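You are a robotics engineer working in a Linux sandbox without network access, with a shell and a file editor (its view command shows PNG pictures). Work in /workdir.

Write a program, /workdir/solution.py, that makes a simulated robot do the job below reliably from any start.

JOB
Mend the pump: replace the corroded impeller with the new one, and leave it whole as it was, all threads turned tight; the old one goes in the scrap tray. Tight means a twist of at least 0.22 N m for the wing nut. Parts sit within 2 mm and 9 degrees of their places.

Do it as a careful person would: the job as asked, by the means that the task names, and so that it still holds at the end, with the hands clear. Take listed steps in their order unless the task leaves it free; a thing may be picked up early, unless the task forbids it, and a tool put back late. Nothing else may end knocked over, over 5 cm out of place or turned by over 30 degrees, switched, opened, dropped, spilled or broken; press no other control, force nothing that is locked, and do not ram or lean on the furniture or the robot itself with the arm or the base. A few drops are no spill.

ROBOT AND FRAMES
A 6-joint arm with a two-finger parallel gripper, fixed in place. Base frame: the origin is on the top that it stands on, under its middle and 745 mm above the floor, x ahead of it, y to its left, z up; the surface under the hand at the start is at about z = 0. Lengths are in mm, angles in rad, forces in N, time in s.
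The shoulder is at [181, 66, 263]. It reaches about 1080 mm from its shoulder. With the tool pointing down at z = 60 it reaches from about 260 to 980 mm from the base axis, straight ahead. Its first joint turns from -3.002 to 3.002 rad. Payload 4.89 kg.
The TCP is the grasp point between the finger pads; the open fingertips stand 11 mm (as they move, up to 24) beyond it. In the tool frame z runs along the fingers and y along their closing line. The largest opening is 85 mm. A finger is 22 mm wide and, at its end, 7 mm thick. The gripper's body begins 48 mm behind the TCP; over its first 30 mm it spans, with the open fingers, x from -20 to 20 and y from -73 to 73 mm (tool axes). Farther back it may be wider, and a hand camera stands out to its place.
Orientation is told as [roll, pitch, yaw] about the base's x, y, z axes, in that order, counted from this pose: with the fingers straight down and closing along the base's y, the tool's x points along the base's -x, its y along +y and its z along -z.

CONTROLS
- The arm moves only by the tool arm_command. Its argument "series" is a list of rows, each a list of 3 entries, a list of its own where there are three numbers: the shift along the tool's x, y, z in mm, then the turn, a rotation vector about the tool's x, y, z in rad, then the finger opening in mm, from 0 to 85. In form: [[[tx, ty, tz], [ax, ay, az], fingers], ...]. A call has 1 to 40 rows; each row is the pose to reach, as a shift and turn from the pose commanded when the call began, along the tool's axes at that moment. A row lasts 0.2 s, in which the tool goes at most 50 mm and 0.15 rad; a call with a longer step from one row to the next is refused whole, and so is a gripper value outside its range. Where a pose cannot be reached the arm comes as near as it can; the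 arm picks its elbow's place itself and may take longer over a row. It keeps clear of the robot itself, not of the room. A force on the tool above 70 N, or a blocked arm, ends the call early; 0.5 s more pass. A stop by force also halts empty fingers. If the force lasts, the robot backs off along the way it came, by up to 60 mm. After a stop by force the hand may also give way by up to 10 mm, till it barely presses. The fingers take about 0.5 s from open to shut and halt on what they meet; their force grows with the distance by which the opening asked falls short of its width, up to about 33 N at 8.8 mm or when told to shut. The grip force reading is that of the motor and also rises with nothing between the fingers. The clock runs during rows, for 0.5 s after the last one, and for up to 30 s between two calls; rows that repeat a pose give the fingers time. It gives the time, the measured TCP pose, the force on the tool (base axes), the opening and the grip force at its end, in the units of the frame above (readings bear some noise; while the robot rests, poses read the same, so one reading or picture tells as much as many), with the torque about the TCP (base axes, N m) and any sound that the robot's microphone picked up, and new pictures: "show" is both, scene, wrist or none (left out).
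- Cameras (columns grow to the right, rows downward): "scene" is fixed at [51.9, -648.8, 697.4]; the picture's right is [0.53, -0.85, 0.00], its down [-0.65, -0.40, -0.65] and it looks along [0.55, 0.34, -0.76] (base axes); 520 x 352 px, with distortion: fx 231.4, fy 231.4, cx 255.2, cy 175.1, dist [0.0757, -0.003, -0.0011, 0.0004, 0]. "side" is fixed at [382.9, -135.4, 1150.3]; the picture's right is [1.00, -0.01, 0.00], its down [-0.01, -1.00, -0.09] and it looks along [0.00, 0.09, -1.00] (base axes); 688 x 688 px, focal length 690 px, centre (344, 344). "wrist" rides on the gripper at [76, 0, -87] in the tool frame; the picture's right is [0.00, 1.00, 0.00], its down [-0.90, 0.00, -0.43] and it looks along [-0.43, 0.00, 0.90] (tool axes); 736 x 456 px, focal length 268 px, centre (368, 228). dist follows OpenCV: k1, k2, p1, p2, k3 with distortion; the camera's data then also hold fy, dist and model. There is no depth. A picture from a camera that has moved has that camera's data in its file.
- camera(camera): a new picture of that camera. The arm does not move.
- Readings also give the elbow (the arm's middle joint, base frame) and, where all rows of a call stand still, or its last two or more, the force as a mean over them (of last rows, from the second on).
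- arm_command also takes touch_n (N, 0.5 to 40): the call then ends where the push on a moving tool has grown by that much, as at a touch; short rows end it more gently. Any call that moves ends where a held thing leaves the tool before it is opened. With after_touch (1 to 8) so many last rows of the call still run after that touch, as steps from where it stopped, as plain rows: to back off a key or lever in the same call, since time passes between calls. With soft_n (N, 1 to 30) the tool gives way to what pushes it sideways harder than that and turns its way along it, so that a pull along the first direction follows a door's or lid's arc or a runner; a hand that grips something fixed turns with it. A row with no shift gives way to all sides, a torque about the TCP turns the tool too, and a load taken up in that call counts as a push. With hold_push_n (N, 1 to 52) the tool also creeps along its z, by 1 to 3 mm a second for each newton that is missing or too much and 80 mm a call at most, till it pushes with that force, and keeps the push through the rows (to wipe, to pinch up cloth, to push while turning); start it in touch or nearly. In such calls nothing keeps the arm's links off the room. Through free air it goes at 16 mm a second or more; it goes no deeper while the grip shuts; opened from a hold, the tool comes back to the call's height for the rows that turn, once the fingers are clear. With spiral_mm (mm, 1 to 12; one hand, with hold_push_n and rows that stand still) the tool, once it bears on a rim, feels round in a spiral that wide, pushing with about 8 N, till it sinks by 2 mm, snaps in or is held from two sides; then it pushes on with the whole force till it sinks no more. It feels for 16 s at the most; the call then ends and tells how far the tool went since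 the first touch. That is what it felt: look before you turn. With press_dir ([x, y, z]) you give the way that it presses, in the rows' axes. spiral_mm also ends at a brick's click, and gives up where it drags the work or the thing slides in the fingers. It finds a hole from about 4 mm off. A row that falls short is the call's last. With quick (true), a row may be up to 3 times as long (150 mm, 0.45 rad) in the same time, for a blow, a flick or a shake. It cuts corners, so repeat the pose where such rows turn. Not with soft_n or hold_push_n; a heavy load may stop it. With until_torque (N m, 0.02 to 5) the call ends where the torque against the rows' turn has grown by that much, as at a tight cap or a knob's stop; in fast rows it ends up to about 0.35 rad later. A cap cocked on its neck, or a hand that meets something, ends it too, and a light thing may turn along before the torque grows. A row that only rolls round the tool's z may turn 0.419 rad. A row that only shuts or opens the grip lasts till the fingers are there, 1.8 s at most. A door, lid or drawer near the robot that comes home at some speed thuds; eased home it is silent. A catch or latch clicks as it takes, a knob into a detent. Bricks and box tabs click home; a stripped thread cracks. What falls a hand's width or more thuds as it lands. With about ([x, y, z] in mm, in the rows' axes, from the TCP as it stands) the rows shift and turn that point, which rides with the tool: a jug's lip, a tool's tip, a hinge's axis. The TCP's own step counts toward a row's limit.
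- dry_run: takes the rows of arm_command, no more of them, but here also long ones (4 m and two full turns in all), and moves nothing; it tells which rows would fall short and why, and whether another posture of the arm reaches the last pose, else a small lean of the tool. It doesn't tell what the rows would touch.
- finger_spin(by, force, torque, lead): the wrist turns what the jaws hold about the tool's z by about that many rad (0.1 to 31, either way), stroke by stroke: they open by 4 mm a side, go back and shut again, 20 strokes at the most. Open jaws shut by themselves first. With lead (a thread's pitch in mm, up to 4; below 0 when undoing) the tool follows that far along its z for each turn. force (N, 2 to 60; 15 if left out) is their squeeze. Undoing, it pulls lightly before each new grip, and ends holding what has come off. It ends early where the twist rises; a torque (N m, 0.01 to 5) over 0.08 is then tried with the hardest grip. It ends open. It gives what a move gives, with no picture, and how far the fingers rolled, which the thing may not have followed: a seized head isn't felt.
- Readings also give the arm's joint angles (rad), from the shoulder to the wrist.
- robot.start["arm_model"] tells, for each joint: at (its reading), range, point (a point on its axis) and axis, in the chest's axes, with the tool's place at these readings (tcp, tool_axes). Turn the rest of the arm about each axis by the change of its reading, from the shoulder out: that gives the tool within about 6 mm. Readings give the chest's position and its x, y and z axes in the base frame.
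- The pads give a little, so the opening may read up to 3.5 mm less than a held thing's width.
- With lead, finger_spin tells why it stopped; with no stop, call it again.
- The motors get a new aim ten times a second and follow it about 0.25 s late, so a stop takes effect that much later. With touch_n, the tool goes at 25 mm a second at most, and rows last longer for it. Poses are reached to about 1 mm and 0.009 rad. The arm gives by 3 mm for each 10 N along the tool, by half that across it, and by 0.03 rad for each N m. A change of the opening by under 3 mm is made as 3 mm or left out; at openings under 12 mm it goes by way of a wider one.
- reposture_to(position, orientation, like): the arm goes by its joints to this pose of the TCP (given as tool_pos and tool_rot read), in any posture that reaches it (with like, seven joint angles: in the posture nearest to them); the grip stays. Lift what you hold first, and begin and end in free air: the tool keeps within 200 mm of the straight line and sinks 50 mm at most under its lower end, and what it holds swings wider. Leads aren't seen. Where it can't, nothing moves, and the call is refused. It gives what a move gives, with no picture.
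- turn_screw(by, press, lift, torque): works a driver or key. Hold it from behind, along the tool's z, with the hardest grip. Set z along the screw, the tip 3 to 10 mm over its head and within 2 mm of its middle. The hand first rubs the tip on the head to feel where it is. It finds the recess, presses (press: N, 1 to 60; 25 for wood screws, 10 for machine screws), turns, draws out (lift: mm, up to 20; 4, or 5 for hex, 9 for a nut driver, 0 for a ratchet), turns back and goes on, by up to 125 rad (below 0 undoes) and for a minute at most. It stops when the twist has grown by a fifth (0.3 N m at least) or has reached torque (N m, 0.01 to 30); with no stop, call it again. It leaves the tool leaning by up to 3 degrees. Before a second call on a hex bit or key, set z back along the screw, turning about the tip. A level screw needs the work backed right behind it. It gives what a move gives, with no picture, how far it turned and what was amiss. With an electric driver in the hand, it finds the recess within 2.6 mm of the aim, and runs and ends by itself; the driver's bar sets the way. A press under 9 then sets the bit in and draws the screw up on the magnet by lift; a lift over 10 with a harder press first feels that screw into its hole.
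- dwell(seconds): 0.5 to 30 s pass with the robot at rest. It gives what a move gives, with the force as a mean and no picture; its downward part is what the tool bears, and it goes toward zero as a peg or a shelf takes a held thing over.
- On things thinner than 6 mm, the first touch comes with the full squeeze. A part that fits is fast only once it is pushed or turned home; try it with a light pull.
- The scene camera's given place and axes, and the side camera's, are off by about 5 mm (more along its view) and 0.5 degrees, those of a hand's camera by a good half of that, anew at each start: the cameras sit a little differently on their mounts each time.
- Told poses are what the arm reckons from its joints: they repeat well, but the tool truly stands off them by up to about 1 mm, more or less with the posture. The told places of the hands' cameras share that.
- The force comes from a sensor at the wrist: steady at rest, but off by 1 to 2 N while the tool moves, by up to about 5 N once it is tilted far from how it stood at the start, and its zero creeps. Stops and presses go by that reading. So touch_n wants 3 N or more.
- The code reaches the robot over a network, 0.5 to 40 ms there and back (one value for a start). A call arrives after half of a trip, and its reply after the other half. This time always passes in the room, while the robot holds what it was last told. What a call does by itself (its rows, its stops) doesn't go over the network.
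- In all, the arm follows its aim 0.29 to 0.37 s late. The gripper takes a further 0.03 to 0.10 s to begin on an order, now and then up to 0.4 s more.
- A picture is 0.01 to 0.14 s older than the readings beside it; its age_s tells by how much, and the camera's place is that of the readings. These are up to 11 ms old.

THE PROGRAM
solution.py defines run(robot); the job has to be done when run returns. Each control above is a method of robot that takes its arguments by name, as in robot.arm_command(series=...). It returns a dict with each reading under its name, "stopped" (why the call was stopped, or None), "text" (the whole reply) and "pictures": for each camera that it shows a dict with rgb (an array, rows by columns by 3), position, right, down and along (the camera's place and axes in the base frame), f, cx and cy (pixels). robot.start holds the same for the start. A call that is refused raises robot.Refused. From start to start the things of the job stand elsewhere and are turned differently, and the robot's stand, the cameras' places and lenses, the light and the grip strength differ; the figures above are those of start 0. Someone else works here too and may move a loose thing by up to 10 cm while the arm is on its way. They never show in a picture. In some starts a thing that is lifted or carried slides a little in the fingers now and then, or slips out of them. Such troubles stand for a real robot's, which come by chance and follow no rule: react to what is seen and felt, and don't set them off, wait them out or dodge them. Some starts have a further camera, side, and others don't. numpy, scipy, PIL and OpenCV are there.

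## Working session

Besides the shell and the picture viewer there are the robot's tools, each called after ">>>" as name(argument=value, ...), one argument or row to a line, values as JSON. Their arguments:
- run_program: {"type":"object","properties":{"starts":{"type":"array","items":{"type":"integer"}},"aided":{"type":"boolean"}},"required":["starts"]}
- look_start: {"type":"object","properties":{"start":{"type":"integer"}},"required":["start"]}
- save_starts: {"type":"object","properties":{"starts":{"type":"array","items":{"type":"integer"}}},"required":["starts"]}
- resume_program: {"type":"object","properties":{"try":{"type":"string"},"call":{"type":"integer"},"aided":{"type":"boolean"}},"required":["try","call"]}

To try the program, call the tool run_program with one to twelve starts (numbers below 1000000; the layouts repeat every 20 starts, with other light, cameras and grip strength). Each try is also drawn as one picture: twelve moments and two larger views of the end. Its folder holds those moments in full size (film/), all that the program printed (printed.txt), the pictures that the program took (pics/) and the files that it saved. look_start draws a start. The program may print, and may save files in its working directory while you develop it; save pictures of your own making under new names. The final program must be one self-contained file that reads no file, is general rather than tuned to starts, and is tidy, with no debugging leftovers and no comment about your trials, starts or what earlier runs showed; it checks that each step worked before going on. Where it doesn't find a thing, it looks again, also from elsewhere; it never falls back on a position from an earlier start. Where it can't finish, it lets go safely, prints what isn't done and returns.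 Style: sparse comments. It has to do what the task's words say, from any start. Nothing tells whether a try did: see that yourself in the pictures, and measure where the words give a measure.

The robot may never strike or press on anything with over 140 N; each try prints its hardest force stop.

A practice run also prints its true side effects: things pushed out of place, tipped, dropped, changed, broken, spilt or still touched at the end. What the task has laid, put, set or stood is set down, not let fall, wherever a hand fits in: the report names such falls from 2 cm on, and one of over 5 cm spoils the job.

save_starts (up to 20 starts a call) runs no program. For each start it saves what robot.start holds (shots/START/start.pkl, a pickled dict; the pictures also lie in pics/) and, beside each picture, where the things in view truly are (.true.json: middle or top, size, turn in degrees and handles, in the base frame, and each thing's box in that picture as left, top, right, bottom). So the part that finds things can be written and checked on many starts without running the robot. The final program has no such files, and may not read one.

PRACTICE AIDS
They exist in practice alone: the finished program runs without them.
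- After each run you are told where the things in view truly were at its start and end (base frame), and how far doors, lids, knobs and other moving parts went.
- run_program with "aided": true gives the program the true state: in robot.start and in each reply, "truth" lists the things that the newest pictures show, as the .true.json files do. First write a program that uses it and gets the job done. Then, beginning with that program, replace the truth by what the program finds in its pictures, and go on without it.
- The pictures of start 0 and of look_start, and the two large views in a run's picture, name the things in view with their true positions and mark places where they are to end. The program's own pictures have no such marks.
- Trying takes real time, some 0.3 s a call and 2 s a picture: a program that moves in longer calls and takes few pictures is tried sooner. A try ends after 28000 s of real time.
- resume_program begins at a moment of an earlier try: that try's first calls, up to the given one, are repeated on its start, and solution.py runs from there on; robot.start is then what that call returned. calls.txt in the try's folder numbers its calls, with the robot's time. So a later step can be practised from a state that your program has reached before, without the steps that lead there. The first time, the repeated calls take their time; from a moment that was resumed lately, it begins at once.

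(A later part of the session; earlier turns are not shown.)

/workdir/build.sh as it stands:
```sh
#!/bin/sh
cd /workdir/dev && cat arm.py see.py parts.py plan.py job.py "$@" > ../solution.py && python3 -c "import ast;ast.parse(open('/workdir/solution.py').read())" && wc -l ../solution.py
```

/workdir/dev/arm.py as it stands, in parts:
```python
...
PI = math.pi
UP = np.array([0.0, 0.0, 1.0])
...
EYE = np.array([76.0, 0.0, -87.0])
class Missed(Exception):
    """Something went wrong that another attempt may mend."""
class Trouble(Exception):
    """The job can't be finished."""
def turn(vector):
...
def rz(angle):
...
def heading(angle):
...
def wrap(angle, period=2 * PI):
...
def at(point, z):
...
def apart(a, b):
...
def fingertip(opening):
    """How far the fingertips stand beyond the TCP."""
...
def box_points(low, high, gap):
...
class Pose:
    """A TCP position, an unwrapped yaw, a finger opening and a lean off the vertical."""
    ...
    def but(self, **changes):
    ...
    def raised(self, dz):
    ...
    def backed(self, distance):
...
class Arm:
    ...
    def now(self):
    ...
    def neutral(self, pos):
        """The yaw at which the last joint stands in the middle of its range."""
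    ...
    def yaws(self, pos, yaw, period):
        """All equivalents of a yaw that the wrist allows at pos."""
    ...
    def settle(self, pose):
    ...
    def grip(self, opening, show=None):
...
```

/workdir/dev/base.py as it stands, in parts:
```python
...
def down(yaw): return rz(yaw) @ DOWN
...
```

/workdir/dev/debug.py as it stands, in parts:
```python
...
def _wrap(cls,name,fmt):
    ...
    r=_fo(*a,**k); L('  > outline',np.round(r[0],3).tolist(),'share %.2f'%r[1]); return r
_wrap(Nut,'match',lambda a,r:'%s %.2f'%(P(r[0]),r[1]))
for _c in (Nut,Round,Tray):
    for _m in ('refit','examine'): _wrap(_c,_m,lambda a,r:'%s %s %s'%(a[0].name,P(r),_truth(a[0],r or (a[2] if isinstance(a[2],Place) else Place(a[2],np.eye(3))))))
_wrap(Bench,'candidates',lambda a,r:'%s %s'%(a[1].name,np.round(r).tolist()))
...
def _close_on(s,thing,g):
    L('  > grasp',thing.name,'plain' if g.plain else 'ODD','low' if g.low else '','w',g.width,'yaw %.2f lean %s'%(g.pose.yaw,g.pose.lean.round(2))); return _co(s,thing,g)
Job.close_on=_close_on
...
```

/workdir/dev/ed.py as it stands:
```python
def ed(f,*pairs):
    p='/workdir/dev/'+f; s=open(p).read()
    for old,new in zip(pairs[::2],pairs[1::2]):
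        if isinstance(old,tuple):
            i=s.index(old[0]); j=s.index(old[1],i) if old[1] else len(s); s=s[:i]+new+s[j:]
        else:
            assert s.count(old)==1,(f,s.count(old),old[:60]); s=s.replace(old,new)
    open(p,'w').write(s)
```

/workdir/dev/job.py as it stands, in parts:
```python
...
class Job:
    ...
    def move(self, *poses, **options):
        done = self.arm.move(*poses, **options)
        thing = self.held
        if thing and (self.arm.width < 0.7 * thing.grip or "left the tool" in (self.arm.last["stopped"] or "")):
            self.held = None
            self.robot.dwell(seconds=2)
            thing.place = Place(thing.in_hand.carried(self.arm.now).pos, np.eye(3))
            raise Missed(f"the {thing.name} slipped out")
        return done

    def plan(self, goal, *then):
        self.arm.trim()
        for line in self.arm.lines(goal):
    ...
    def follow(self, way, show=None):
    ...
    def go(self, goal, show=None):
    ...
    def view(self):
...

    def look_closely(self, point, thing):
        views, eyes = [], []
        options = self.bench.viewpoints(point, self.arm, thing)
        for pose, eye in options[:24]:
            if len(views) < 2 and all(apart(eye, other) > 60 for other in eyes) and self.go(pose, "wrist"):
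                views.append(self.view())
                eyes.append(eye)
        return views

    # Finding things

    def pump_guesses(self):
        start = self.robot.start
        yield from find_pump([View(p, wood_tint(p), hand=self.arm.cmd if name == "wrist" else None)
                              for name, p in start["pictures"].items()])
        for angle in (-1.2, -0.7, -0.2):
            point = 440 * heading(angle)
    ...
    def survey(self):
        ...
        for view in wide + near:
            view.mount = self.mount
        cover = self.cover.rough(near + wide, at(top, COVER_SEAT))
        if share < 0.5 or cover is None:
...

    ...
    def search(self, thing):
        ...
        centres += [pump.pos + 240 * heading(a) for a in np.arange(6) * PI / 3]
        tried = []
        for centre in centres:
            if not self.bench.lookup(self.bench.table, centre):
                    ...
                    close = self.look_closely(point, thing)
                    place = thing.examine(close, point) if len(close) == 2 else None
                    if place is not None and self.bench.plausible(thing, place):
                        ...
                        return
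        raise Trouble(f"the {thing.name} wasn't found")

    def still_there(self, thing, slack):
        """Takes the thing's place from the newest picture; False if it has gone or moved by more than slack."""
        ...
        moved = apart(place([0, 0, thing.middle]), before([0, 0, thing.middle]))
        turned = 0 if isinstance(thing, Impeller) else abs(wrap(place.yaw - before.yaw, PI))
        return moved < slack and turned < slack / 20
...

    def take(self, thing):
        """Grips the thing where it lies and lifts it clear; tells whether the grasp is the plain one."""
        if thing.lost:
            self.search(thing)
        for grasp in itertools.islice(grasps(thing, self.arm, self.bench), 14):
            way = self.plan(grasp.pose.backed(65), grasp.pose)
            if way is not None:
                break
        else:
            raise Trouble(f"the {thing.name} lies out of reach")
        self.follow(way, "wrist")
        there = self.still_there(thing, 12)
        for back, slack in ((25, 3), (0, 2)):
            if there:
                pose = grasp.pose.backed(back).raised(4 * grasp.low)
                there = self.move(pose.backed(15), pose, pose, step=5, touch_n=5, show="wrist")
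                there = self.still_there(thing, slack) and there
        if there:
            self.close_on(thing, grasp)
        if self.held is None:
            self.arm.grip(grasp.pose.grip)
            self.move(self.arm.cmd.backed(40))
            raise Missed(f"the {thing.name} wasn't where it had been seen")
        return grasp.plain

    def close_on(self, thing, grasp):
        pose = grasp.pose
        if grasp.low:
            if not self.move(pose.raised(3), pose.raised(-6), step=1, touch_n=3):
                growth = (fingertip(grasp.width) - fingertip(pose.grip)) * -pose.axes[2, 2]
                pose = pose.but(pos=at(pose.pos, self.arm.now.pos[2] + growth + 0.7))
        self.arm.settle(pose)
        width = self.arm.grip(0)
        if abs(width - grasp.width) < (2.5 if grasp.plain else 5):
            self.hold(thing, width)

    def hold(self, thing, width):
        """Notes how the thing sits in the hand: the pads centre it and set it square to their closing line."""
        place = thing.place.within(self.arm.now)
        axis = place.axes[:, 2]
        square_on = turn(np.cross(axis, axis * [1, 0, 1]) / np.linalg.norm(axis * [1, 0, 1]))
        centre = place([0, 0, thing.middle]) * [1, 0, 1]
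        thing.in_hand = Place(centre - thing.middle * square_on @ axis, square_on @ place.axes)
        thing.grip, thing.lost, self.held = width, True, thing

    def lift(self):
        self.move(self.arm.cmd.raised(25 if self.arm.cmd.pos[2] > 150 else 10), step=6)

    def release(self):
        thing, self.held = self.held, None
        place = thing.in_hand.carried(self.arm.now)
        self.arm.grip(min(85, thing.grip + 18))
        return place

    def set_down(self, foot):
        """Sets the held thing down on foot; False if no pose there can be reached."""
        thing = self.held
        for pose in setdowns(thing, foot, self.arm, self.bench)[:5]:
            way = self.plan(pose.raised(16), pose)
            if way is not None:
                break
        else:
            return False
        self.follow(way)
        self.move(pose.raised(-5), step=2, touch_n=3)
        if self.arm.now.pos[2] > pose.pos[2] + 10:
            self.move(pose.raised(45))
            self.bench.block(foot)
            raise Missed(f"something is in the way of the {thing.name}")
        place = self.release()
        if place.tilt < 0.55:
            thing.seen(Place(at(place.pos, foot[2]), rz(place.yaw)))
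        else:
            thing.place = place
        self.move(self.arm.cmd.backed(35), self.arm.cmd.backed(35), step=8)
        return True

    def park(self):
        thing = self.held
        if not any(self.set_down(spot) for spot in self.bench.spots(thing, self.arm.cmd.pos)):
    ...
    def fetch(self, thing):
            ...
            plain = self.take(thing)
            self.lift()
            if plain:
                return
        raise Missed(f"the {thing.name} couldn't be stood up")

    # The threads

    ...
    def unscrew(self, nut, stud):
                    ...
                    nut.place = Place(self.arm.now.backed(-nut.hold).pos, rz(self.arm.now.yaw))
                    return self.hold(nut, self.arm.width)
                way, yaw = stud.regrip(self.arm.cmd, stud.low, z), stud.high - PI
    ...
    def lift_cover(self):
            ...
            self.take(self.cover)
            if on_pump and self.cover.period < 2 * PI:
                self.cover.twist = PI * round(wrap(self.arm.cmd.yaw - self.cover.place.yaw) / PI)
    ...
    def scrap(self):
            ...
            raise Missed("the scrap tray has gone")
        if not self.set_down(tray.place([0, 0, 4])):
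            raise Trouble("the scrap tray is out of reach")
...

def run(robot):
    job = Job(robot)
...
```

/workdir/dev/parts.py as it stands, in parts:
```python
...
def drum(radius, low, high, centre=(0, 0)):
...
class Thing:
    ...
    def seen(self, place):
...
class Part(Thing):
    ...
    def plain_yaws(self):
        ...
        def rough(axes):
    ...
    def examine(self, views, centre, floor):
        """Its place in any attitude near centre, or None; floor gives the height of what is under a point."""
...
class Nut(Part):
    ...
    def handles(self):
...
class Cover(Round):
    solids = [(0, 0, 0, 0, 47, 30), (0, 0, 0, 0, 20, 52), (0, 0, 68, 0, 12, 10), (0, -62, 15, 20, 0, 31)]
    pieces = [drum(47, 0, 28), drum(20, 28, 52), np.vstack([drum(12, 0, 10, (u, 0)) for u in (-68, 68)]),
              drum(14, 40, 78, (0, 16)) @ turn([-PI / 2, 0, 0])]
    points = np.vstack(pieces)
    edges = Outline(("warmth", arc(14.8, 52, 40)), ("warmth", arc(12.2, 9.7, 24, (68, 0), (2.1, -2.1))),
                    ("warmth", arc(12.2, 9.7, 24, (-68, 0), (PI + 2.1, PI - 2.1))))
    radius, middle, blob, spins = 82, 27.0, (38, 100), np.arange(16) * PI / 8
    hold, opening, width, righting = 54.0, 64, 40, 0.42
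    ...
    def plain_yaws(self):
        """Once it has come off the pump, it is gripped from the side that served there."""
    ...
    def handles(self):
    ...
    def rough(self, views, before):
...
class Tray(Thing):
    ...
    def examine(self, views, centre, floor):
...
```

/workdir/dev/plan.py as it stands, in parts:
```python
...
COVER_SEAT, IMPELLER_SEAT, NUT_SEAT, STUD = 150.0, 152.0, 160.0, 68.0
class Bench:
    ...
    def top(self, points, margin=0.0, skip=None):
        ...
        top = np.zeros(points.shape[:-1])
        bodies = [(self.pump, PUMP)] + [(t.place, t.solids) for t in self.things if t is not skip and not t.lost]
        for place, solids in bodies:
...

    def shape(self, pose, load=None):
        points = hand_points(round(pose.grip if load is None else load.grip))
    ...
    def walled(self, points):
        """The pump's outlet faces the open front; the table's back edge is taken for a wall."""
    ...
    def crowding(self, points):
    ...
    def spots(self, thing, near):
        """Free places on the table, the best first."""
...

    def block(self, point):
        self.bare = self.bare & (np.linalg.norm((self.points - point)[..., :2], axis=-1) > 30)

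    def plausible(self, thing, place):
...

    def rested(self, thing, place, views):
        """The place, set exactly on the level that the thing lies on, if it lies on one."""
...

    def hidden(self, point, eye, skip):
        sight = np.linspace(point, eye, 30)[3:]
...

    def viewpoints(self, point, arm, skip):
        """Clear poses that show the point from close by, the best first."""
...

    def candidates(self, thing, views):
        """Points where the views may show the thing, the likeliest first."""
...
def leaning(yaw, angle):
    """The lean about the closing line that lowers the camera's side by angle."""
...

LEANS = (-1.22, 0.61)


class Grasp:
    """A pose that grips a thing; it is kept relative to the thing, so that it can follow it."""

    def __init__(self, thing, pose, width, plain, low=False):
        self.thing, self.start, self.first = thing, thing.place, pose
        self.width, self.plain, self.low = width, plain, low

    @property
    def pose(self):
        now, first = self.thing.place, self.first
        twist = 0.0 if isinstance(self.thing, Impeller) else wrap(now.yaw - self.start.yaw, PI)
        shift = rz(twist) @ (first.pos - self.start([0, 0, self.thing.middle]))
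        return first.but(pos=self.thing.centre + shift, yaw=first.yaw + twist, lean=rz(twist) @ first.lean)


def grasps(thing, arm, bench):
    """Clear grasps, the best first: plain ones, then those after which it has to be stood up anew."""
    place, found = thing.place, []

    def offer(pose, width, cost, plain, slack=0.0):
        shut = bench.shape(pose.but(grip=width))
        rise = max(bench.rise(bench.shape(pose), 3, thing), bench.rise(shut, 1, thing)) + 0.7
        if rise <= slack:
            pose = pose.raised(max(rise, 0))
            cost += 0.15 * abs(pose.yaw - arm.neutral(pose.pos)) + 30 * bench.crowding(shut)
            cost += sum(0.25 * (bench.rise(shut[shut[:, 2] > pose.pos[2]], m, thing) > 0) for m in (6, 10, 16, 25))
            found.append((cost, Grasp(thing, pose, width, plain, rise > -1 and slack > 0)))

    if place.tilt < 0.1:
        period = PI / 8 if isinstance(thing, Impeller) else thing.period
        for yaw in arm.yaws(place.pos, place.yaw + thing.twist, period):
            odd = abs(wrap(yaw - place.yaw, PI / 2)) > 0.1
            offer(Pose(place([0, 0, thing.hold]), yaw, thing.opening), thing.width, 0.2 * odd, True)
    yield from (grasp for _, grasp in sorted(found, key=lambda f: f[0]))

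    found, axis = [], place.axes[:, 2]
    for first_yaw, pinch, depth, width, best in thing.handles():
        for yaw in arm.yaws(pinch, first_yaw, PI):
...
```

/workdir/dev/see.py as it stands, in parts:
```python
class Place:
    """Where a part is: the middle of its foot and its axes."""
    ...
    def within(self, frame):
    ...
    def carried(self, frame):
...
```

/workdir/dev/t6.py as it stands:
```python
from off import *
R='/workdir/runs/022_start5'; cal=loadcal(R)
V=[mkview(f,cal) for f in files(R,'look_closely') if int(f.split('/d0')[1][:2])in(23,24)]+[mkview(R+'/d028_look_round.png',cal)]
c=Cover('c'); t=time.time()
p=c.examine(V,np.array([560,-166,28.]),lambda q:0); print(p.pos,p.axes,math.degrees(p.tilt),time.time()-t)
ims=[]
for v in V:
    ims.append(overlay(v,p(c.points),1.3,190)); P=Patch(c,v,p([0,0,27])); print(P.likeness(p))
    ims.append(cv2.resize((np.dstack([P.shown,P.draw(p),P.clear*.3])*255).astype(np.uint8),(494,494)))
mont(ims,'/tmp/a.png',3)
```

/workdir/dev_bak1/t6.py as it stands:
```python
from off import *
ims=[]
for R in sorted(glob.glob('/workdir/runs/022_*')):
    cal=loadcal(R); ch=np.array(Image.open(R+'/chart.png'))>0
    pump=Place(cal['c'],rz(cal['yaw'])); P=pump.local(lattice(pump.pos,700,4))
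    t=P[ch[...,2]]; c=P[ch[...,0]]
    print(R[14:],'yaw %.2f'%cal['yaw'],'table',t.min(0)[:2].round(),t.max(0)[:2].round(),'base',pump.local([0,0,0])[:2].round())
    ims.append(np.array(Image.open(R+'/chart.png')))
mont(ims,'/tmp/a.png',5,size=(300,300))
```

View /tmp/a.png

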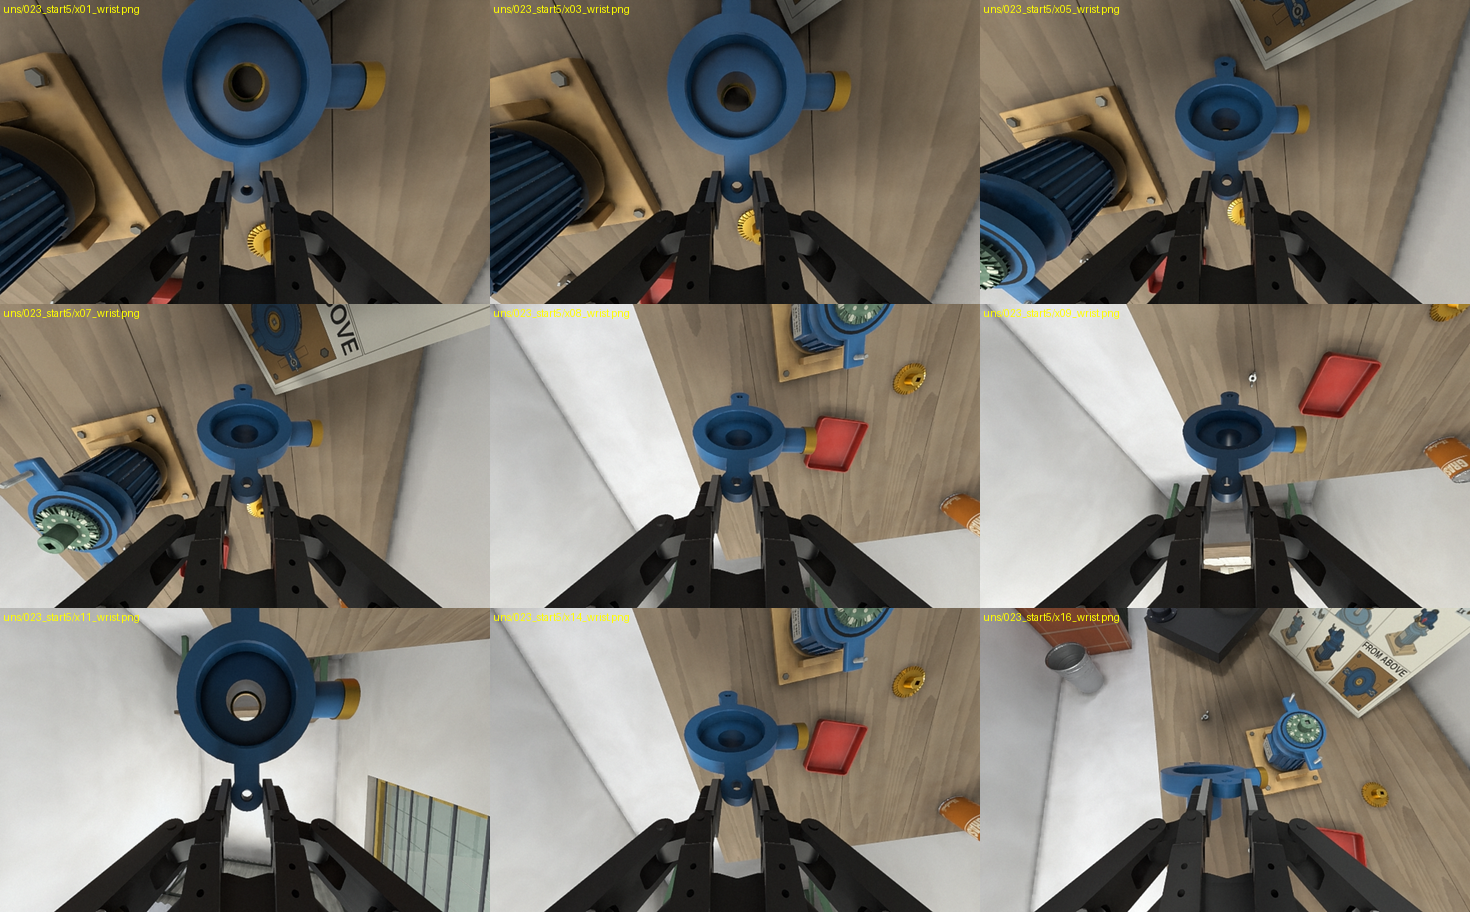

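```bash
cd /workdir/dev && sed -i 's/1.3,190/1,180/; s/(494,494)/(360,360)/; s/a.png.,3/a.png'"'"',6/' t6.py && python3 t6.py
```

```text
[ 548.7 -173.1   53. ] [[ 0.54 -0.84  0.05]
 [-0.84 -0.54 -0.03]
 [ 0.05 -0.02 -1.  ]] 176.8905055646072 11.954099416732788
0.9173804521560669
0.9165374040603638
0.916916012763977
```

View /tmp/a.png

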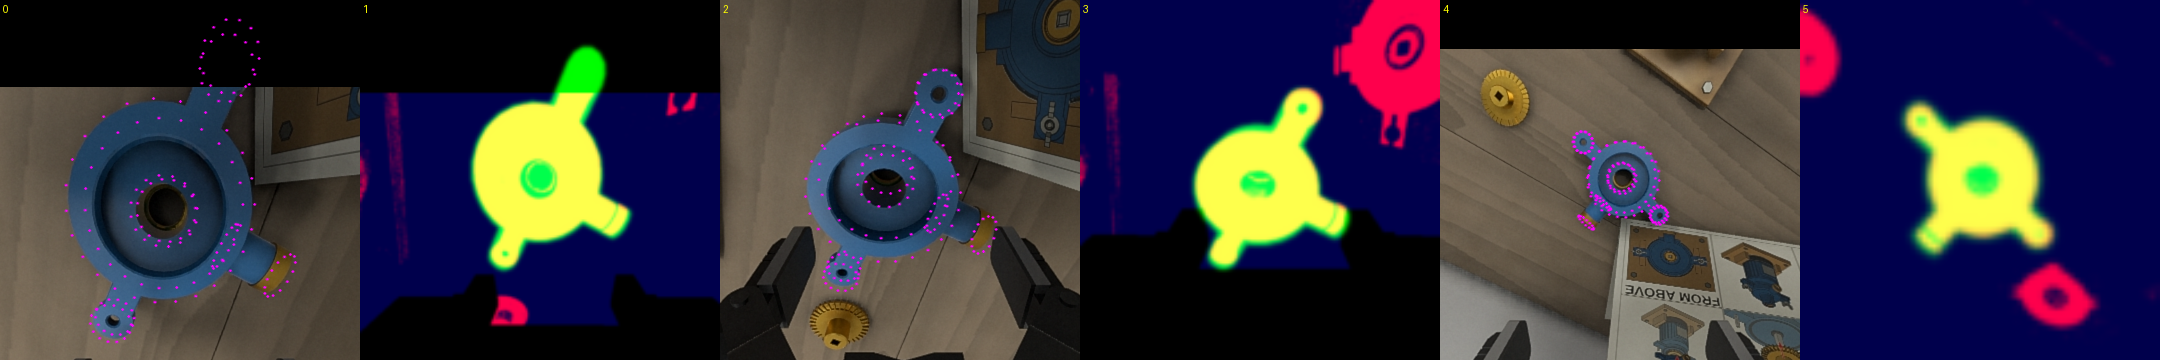

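```bash
cd /workdir/dev && python3 - <<'E'
from ed import ed
ed('parts.py',('    pieces = [drum(47, 0, 28)','    points = np.vstack(pieces)\n    edges'),'''    pieces = [drum(46, 0, 28), drum(20, 28, 52), drum(12, 0, 10, (68, 0)), drum(12, 0, 10, (-68, 0)),
              box_points((-68, -10, 0), (68, 10, 10), 50), drum(13, 40, 76, (0, 16)) @ turn([-PI / 2, 0, 0])]
''','(38, 100), np.arange(16) * PI / 8','(38, 100), np.arange(14) * PI / 7')
ed('plan.py',
'[(t.place, t.solids) for t in self.things if t is not skip and not t.lost]','[t.body for t in self.things if t is not skip and not t.lost]',
('    def rested(self','    def hidden(self'),'',
('    def viewpoints(self','    def candidates(self'),'''    def viewpoints(self, point, thing):
        """Clear poses that show the point from close by, each with its camera's place; the best first."""
        poses = []
        for yaw in self.arm.yaws(point, 0, PI / 6):
            for back in (0, 40, 76, 110):
                pose = Pose(point + back * heading(yaw) + (58 + thing.radius) * UP, yaw, 85)
                pose = pose.raised(max(0, self.rise(self.shape(pose), 14) + 12))
                eye = pose.pos + pose.axes @ EYE
                cost = (np.linalg.norm(eye - point) + 0.6 * back + 300 * self.hidden(point, eye, thing)
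                        + 10 * abs(yaw - self.arm.neutral(point)) + 1000 * bool(self.crowding(self.shape(pose))))
                poses.append((cost, pose, eye))
        return [(pose, eye) for _, pose, eye in sorted(poses, key=lambda p: p[0])]

''',
('LEANS = (-1.22',None),'''LEANS = (-1.22, 0.61)


def swing(before, after):
    """How far a thing has been turned about the vertical."""
    return Place(np.zeros(3), after.axes @ before.axes.T).yaw


class Grasp:
    """A pose that grips a thing; it is kept relative to the thing, so that it can follow it."""

    def __init__(self, thing, pose, handle=None, lean=0.0, low=False):
        self.thing, self.start, self.first = thing, thing.place, pose
        self.handle, self.lean, self.low = handle, lean, low
        self.width = handle.width if handle else thing.width
        self.loose = bool(handle and handle.loose)

    @property
    def pose(self):
        thing, first = self.thing, self.first
        twist = 0.0 if isinstance(thing, Impeller) else swing(self.start, thing.place)
        twist = wrap(twist, PI) if self.start.tilt < 0.1 else twist
        shift = rz(twist) @ (first.pos - self.start([0, 0, thing.middle]))
        return first.but(pos=thing.centre + shift, yaw=first.yaw + twist, lean=rz(twist) @ first.lean)


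def grasps(thing, bench):
    """Clear grasps, the best first: plain ones, then those after which it has to be stood up anew."""
    place, arm, found = thing.place, bench.arm, []

    def offer(pose, cost, handle=None, lean=0.0):
        shut = bench.shape(pose.but(grip=handle.width if handle else thing.width))
        rise = max(bench.rise(bench.shape(pose), 3, thing), bench.rise(shut, 1, thing)) + 0.7
        if rise <= (handle.depth + 3 if handle else 0) and not bench.walled(shut):
            pose = pose.raised(max(rise, 0))
            cost += 0.15 * abs(pose.yaw - arm.neutral(pose.pos)) + 30 * bench.crowding(shut) + 0.3 * max(rise, 0)
            cost += sum(0.25 * (bench.rise(shut[shut[:, 2] > pose.pos[2]], m, thing) > 0) for m in (6, 10, 16, 25))
            cost += sum(2 for other in thing.blocked if np.linalg.norm(other - pose.axes) < 0.4)
            found.append((cost, Grasp(thing, pose, handle, lean, bool(handle) and rise > -1)))

    if place.tilt < 0.1:
        for yaw in arm.yaws(place.pos, *thing.plain_yaws()):
            odd = abs(wrap(yaw - place.yaw, PI / 2)) > 0.1
            offer(Pose(place([0, 0, thing.hold]), yaw, thing.opening), 0.2 * odd)
    axis = place.axes[:, 2]
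    for handle in thing.handles() if not found or thing.blocked or bench.crowded(place.pos) else []:
        pass
'''.split('    axis = place.axes')[0]+'''    axis = place.axes[:, 2]
    for handle in thing.handles():
        pinch, opening = place(handle.pinch), handle.width + (20 if handle.width > 20 else 14)
        for yaw in [y for first in handle.yaws for y in arm.yaws(pinch, first, PI)]:
            tilt = math.atan2(-axis @ heading(yaw), axis[2])
            for lean in np.arange(-12, 10) * 0.087 if place.tilt > 0.1 else (0, -0.3, 0.3):
                askew = wrap(tilt - lean)
                left = abs(askew + np.clip(-askew, *LEANS))
                if not handle.askew[0] <= abs(askew) <= handle.askew[1]:
                    continue
                if handle.loose:
                    cost = 3 * abs(lean)
                else:
                    cost = 0.6 * abs(askew) + abs(lean) + 1.5 * left + 3 * (left > thing.righting)
                pose = Pose(pinch, yaw, opening, leaning(yaw, lean))
                offer(pose.backed(fingertip(handle.width) - handle.depth),
                      3 + cost + handle.cost + abs(axis @ pose.axes[:, 1]), handle, lean)
    return [grasp for _, grasp in sorted(found, key=lambda f: f[0])]


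def rolling(thing, pose):
    """From a pose with the held thing at a tilt: the poses that swing it upright about its lowest point
    while it pivots between the pads, and the place in which it ends."""
    place = thing.in_hand.carried(pose)
    body = place(thing.points)
    toe, hinge = body[body[:, 2].argmin()], pose.axes[:, 1]
    angle = math.atan2(np.cross(place.axes[:, 2], UP) @ hinge, place.axes[2, 2])
    end = Place(toe + turn(angle * hinge) @ (place.pos - toe), turn(angle * hinge) @ place.axes)
    if abs(angle) < 0.6 or abs(angle) > 1.9 and not thing.grasp.loose:
        return [], place
    lever = place(thing.grasp.handle.pinch) - toe
    return [pose.but(pos=pose.pos + turn(a * hinge) @ lever - lever) for a in np.linspace(0, angle, 25)[1:]], end


def setdowns(thing, foot, bench, upright):
    """Clear ways to set the held thing down on foot, the best first, as (pose of the touch, poses that roll it
    on from there, its place at the end). It is stood upright if asked and possible, else laid as it was."""
    held, grasp, arm, found = thing.in_hand, thing.grasp, bench.arm, []
    askew = math.atan2(held.axes[0, 2], -held.axes[2, 2])
    leans = [(0.0 if grasp.loose or not grasp.handle else grasp.lean, 5.0, grasp.loose)]
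    if upright and grasp.handle and not grasp.loose:
        leans += [(lean, abs(lean) + 2 * abs(askew + lean), True) for lean in np.arange(-15, 10) * 0.087
                  if abs(askew + lean) < thing.righting and abs(lean) < abs(askew) + 0.05]
    for (lean, cost, righted), yaw in itertools.product(leans, arm.yaws(foot, arm.neutral(foot), PI / 8)):
        pose = Pose(foot, yaw, 0, leaning(yaw, lean))
        end = rolling(thing, pose)[1] if righted else held.carried(pose)
        low = held.carried(pose)(thing.points)[:, 2].min()
        pose = pose.but(pos=2 * foot - at(end([0, 0, thing.middle]), low))
        roll, end = rolling(thing, pose) if righted else ([], held.carried(pose))

        def rise(p):
            return bench.rise(bench.shape(p.but(grip=thing.grip + 14)), 5, thing)
        hand, short = bench.shape(pose, thing), max(rise(pose), 0)
        if short > 5 or bench.walled(hand):
            continue
        roll = list(itertools.takewhile(lambda p: rise(p) < -1, roll))
        cost += 0.3 * abs(wrap(yaw - arm.neutral(foot))) + 30 * bench.crowding(hand) + 0.3 * short
        cost += sum(0.4 * (bench.rise(hand[hand[:, 2] > pose.pos[2]], m, thing) > 0) for m in (10, 20, 35))
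        if roll:
            fall = (roll[-1].pos + end.pos - held.carried(pose)(grasp.handle.pinch) + pose.pos * 0)[2] * 0
        found.append((cost, pose, roll, end))
    return [way[1:] for way in sorted(found, key=lambda f: f[0])]
'''.replace('''        if roll:
            fall = (roll[-1].pos + end.pos - held.carried(pose)(grasp.handle.pinch) + pose.pos * 0)[2] * 0
''','''        if roll:
            last = bench.shape(roll[-1], None)
            cost += 0.05 * roll[-1].pos[2] + 30 * bench.crowding(last) + 100 * bench.walled(last)
'''))
ed('job.py',
'if thing and (self.arm.width < 0.7 * thing.grip or "left the tool" in (self.arm.last["stopped"] or "")):',
'if thing and (self.arm.width < 2 or "left the tool" in (self.arm.last["stopped"] or "")):',
('    def look_closely(self','    # Finding things'),'''    def look_closely(self, point, thing):
        views, eyes = [], []
        options = self.bench.viewpoints(point, thing)[:60]
        for gap, wanted in ((100, 3), (50, 2)):
            for pose, eye in options:
                if len(views) < wanted and all(apart(eye, other) > gap for other in eyes) and self.go(pose, "wrist"):
                    views.append(self.view())
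                    eyes.append(eye)
        return views

''',
('                    place = thing.examine(close','        raise Trouble(f"the {thing.name} wasn\'t found")'),'''                    place = thing.examine(close, point, self.bench.floor) if len(close) > 1 else None
                    if place is not None and self.bench.plausible(thing, place):
                        return thing.seen(place)
''',
'''        tried = []
        for centre in centres:''','''        tried, thing.lost = [], True
        for centre in centres:''',
'turned = 0 if isinstance(thing, Impeller) else abs(wrap(place.yaw - before.yaw, PI))','turned = 0 if isinstance(thing, Impeller) else abs(wrap(swing(before, place), PI))',
('    def take(self, thing)','    # The threads'),'''    def take(self, thing):
        """Grips the thing where it lies."""
        if thing.lost:
            self.search(thing)
        for grasp in grasps(thing, self.bench)[:20]:
            way = self.plan(grasp.pose.backed(65), grasp.pose)
            if way is not None:
                break
        else:
            thing.lost = True
            raise Missed(f"the {thing.name} lies out of reach")
        self.follow(way, "wrist")
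        there = self.still_there(thing, 12)
        for back, slack in ((25, 3), (0, 2)):
            if there:
                pose = grasp.pose.backed(back).raised(4 * grasp.low)
                there = self.move(pose.backed(15), pose, pose, step=5, touch_n=5, show="wrist")
                there = self.still_there(thing, slack) and there
        if there:
            self.close_on(thing, grasp)
        if self.held is None:
            if there or self.arm.halted:
                thing.blocked.append(grasp.pose.axes)
                thing.lost = thing.lost or len(thing.blocked) > 1
            self.arm.grip(grasp.pose.grip)
            self.move(self.arm.cmd.backed(40))
            raise Missed(f"the {thing.name} wasn't where it had been seen")

    def close_on(self, thing, grasp):
        pose = grasp.pose
        if grasp.low:
            if not self.move(pose.raised(3), pose.raised(-6), step=1, touch_n=3):
                growth = (fingertip(grasp.width) - fingertip(pose.grip)) * -pose.axes[2, 2]
                pose = pose.but(pos=at(pose.pos, self.arm.now.pos[2] + growth + 0.7))
        self.arm.settle(pose)
        width = self.arm.grip(0)
        if abs(width - grasp.width) < (5 if grasp.handle else 2.5):
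            self.hold(thing, grasp)

    def hold(self, thing, grasp):
        """Notes how the thing sits in the hand: the pads centre it and set it square to their closing line."""
        place = thing.place.within(self.arm.now)
        axis = place.axes[:, 2]
        square_on = turn(np.cross(axis, axis * [1, 0, 1]) / np.linalg.norm(axis * [1, 0, 1]))
        centre = place([0, 0, thing.middle]) * [1, 0, 1]
        thing.in_hand = Place(centre - thing.middle * square_on @ axis, square_on @ place.axes)
        thing.grasp, thing.grip, thing.lost, thing.blocked, self.held = grasp, self.arm.width, True, [], thing

    def lift(self):
        thing, here = self.held, self.arm.cmd
        if not thing.grasp.loose:
            self.move(here.raised(25 if here.pos[2] > 150 else 10), step=6)
            return
        # It swings down under the pads as they rise.
        place = thing.in_hand.carried(here)
        pinch = place(thing.grasp.handle.pinch)
        lever = place([0, 0, thing.middle]) - pinch
        drop = Rotation.align_vectors([-UP], [lever / np.linalg.norm(lever)])[0].as_matrix()
        top = here.but(pos=here.pos + at(lever, 125), lean=(0, 0, 0))
        self.move(here.but(pos=here.pos + at(0.15 * lever, 55)), top, top, step=5)
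        pinch = pinch + top.pos - here.pos
        thing.in_hand = Place(pinch - drop @ place.axes @ thing.grasp.handle.pinch, drop @ place.axes).within(top)

    def release(self):
        thing, self.held = self.held, None
        self.arm.grip(min(85, thing.grip + 18))

    def roll_down(self, pose, roll):
        """Keeps the thing's toe pressed on the table until the hand has passed over it, then lays it down."""
        sunk = self.arm.now.pos[2] - pose.pos[2]
        top = int(np.argmax([p.pos[2] for p in [pose] + roll]))
        if top:
            over = roll[top + 1]
            self.move(over.but(pos=at(over.pos, self.arm.cmd.pos[2])), step=1.7, hold_push_n=4,
                      press_dir=(-UP @ pose.axes).tolist())
            roll, sunk = roll[top + 2:], self.arm.now.pos[2] - over.pos[2]
        fading = np.linspace(sunk, 0, len(roll))
        self.move(*[p.raised(dz) for p, dz in zip(roll, fading)], step=4, touch_n=20)

    def set_down(self, foot, upright=True):
        """Sets the held thing down on foot; False if no pose there can be reached."""
        thing = self.held
        for pose, roll, end in setdowns(thing, foot, self.bench, upright)[:8]:
            way = self.plan(pose.raised(20), pose, *roll[-1:])
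            if way is not None:
                break
        else:
            return False
        self.bench.block(foot)
        self.follow(way)
        self.move(pose.raised(-14 if roll else -6), step=2, touch_n=3)
        if self.arm.now.pos[2] > pose.pos[2] + (16 if roll else 10):
            self.move(pose.raised(45))
            raise Missed(f"something is in the way of the {thing.name}")
        if roll:
            self.roll_down(pose, roll)
        self.release()
        thing.seen(Place(at(end([0, 0, thing.middle]), foot[2]), rz(end.yaw)) if end.tilt < 0.6 else end)
        self.move(self.arm.cmd.backed(35), self.arm.cmd.backed(35), step=8)
        return True

    def park(self):
        thing = self.held
        if not any(self.set_down(spot) for spot in self.bench.spots(thing, self.arm.cmd.pos)):
            raise Trouble(f"there is no room for the {thing.name}")

    def fetch(self, thing):
        """Ends with the thing lifted in the plain grasp."""
        for _ in range(4):
            if self.held:
                self.park()
            self.take(thing)
            self.lift()
            if not thing.grasp.handle:
                return
        raise Missed(f"the {thing.name} couldn't be stood up")

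''',
'return self.hold(nut, self.arm.width)','return self.hold(nut, Grasp(nut, self.arm.cmd))',
('            if on_pump and self.cover.period','            self.lift()\n        self.park()\n\n    def scrap'),'''            if on_pump and self.cover.twist is None:
                self.cover.twist = PI * round(wrap(self.arm.cmd.yaw - self.cover.place.yaw) / PI)
''',
'cover = self.cover.rough(near + wide, at(top, COVER_SEAT))','cover = self.cover.rough(near + wide, Place(at(top, COVER_SEAT), np.eye(3)))',
'self.set_down(tray.place([0, 0, 4]))','self.set_down(tray.place([0, 0, 4]), upright=False)',
('        self.held = None\n        self.arm.grip(min(85, self.arm.width','def run('),'''        self.held = None
        self.arm.grip(min(85, self.arm.width + 18))
        self.arm.move(self.arm.cmd.backed(30), step=5, touch_n=10)
        here = self.arm.cmd
        self.arm.move(*self.plan(here.but(pos=at(here.pos, 330), lean=(0, 0, 0))) or [here.raised(60)], touch_n=15)


''')
ed('plan.py','    def shape(self','''    def floor(self, point):
        return float(self.top(point[None])[0])

    def shape(self''',
'''    def block(self, point):
        self.bare = self.bare & (np.linalg.norm((self.points - point)[..., :2], axis=-1) > 30)
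''','''    def block(self, point):
        self.bare = self.bare & (np.linalg.norm((self.points - point)[..., :2], axis=-1) > 30)
''')
ed('job.py','''        self.bench.block(foot)
        self.follow(way)
''','''        self.follow(way)
''','''            self.move(pose.raised(45))
''','''            self.move(pose.raised(45))
            self.bench.block(foot)
''')
ed('debug.py',"_wrap(Nut,'match'","_wrap(Part,'match'","for _c in (Nut,Round,Tray):\n    for _m in ('refit','examine'): _wrap(","for _c,_m in ((Part,'examine'),(Nut,'refit'),(Round,'refit'),(Tray,'refit')):\n    _wrap(",
"'plain' if g.plain else 'ODD'","'ODD' if g.handle else 'plain'")
E
sed -n '/^def grasps/,/^def rolling/p' plan.py | head -30; cd ..; ./build.sh debug.py
```

```text
def grasps(thing, bench):
    """Clear grasps, the best first: plain ones, then those after which it has to be stood up anew."""
    place, arm, found = thing.place, bench.arm, []

    def offer(pose, cost, handle=None, lean=0.0):
        shut = bench.shape(pose.but(grip=handle.width if handle else thing.width))
        rise = max(bench.rise(bench.shape(pose), 3, thing), bench.rise(shut, 1, thing)) + 0.7
        if rise <= (handle.depth + 3 if handle else 0) and not bench.walled(shut):
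            pose = pose.raised(max(rise, 0))
            cost += 0.15 * abs(pose.yaw - arm.neutral(pose.pos)) + 30 * bench.crowding(shut) + 0.3 * max(rise, 0)
            cost += sum(0.25 * (bench.rise(shut[shut[:, 2] > pose.pos[2]], m, thing) > 0) for m in (6, 10, 16, 25))
            cost += sum(2 for other in thing.blocked if np.linalg.norm(other - pose.axes) < 0.4)
            found.append((cost, Grasp(thing, pose, handle, lean, bool(handle) and rise > -1)))

    if place.tilt < 0.1:
        for yaw in arm.yaws(place.pos, *thing.plain_yaws()):
            odd = abs(wrap(yaw - place.yaw, PI / 2)) > 0.1
            offer(Pose(place([0, 0, thing.hold]), yaw, thing.opening), 0.2 * odd)
    axis = place.axes[:, 2]
    for handle in thing.handles():
        pinch, opening = place(handle.pinch), handle.width + (20 if handle.width > 20 else 14)
        for yaw in [y for first in handle.yaws for y in arm.yaws(pinch, first, PI)]:
            tilt = math.atan2(-axis @ heading(yaw), axis[2])
            for lean in np.arange(-12, 10) * 0.087 if place.tilt > 0.1 else (0, -0.3, 0.3):
                askew = wrap(tilt - lean)
                left = abs(askew + np.clip(-askew, *LEANS))
                if not handle.askew[0] <= abs(askew) <= handle.askew[1]:
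                    continue
                if handle.loose:
                    cost = 3 * abs(lean)
1711 ../solution.py
```

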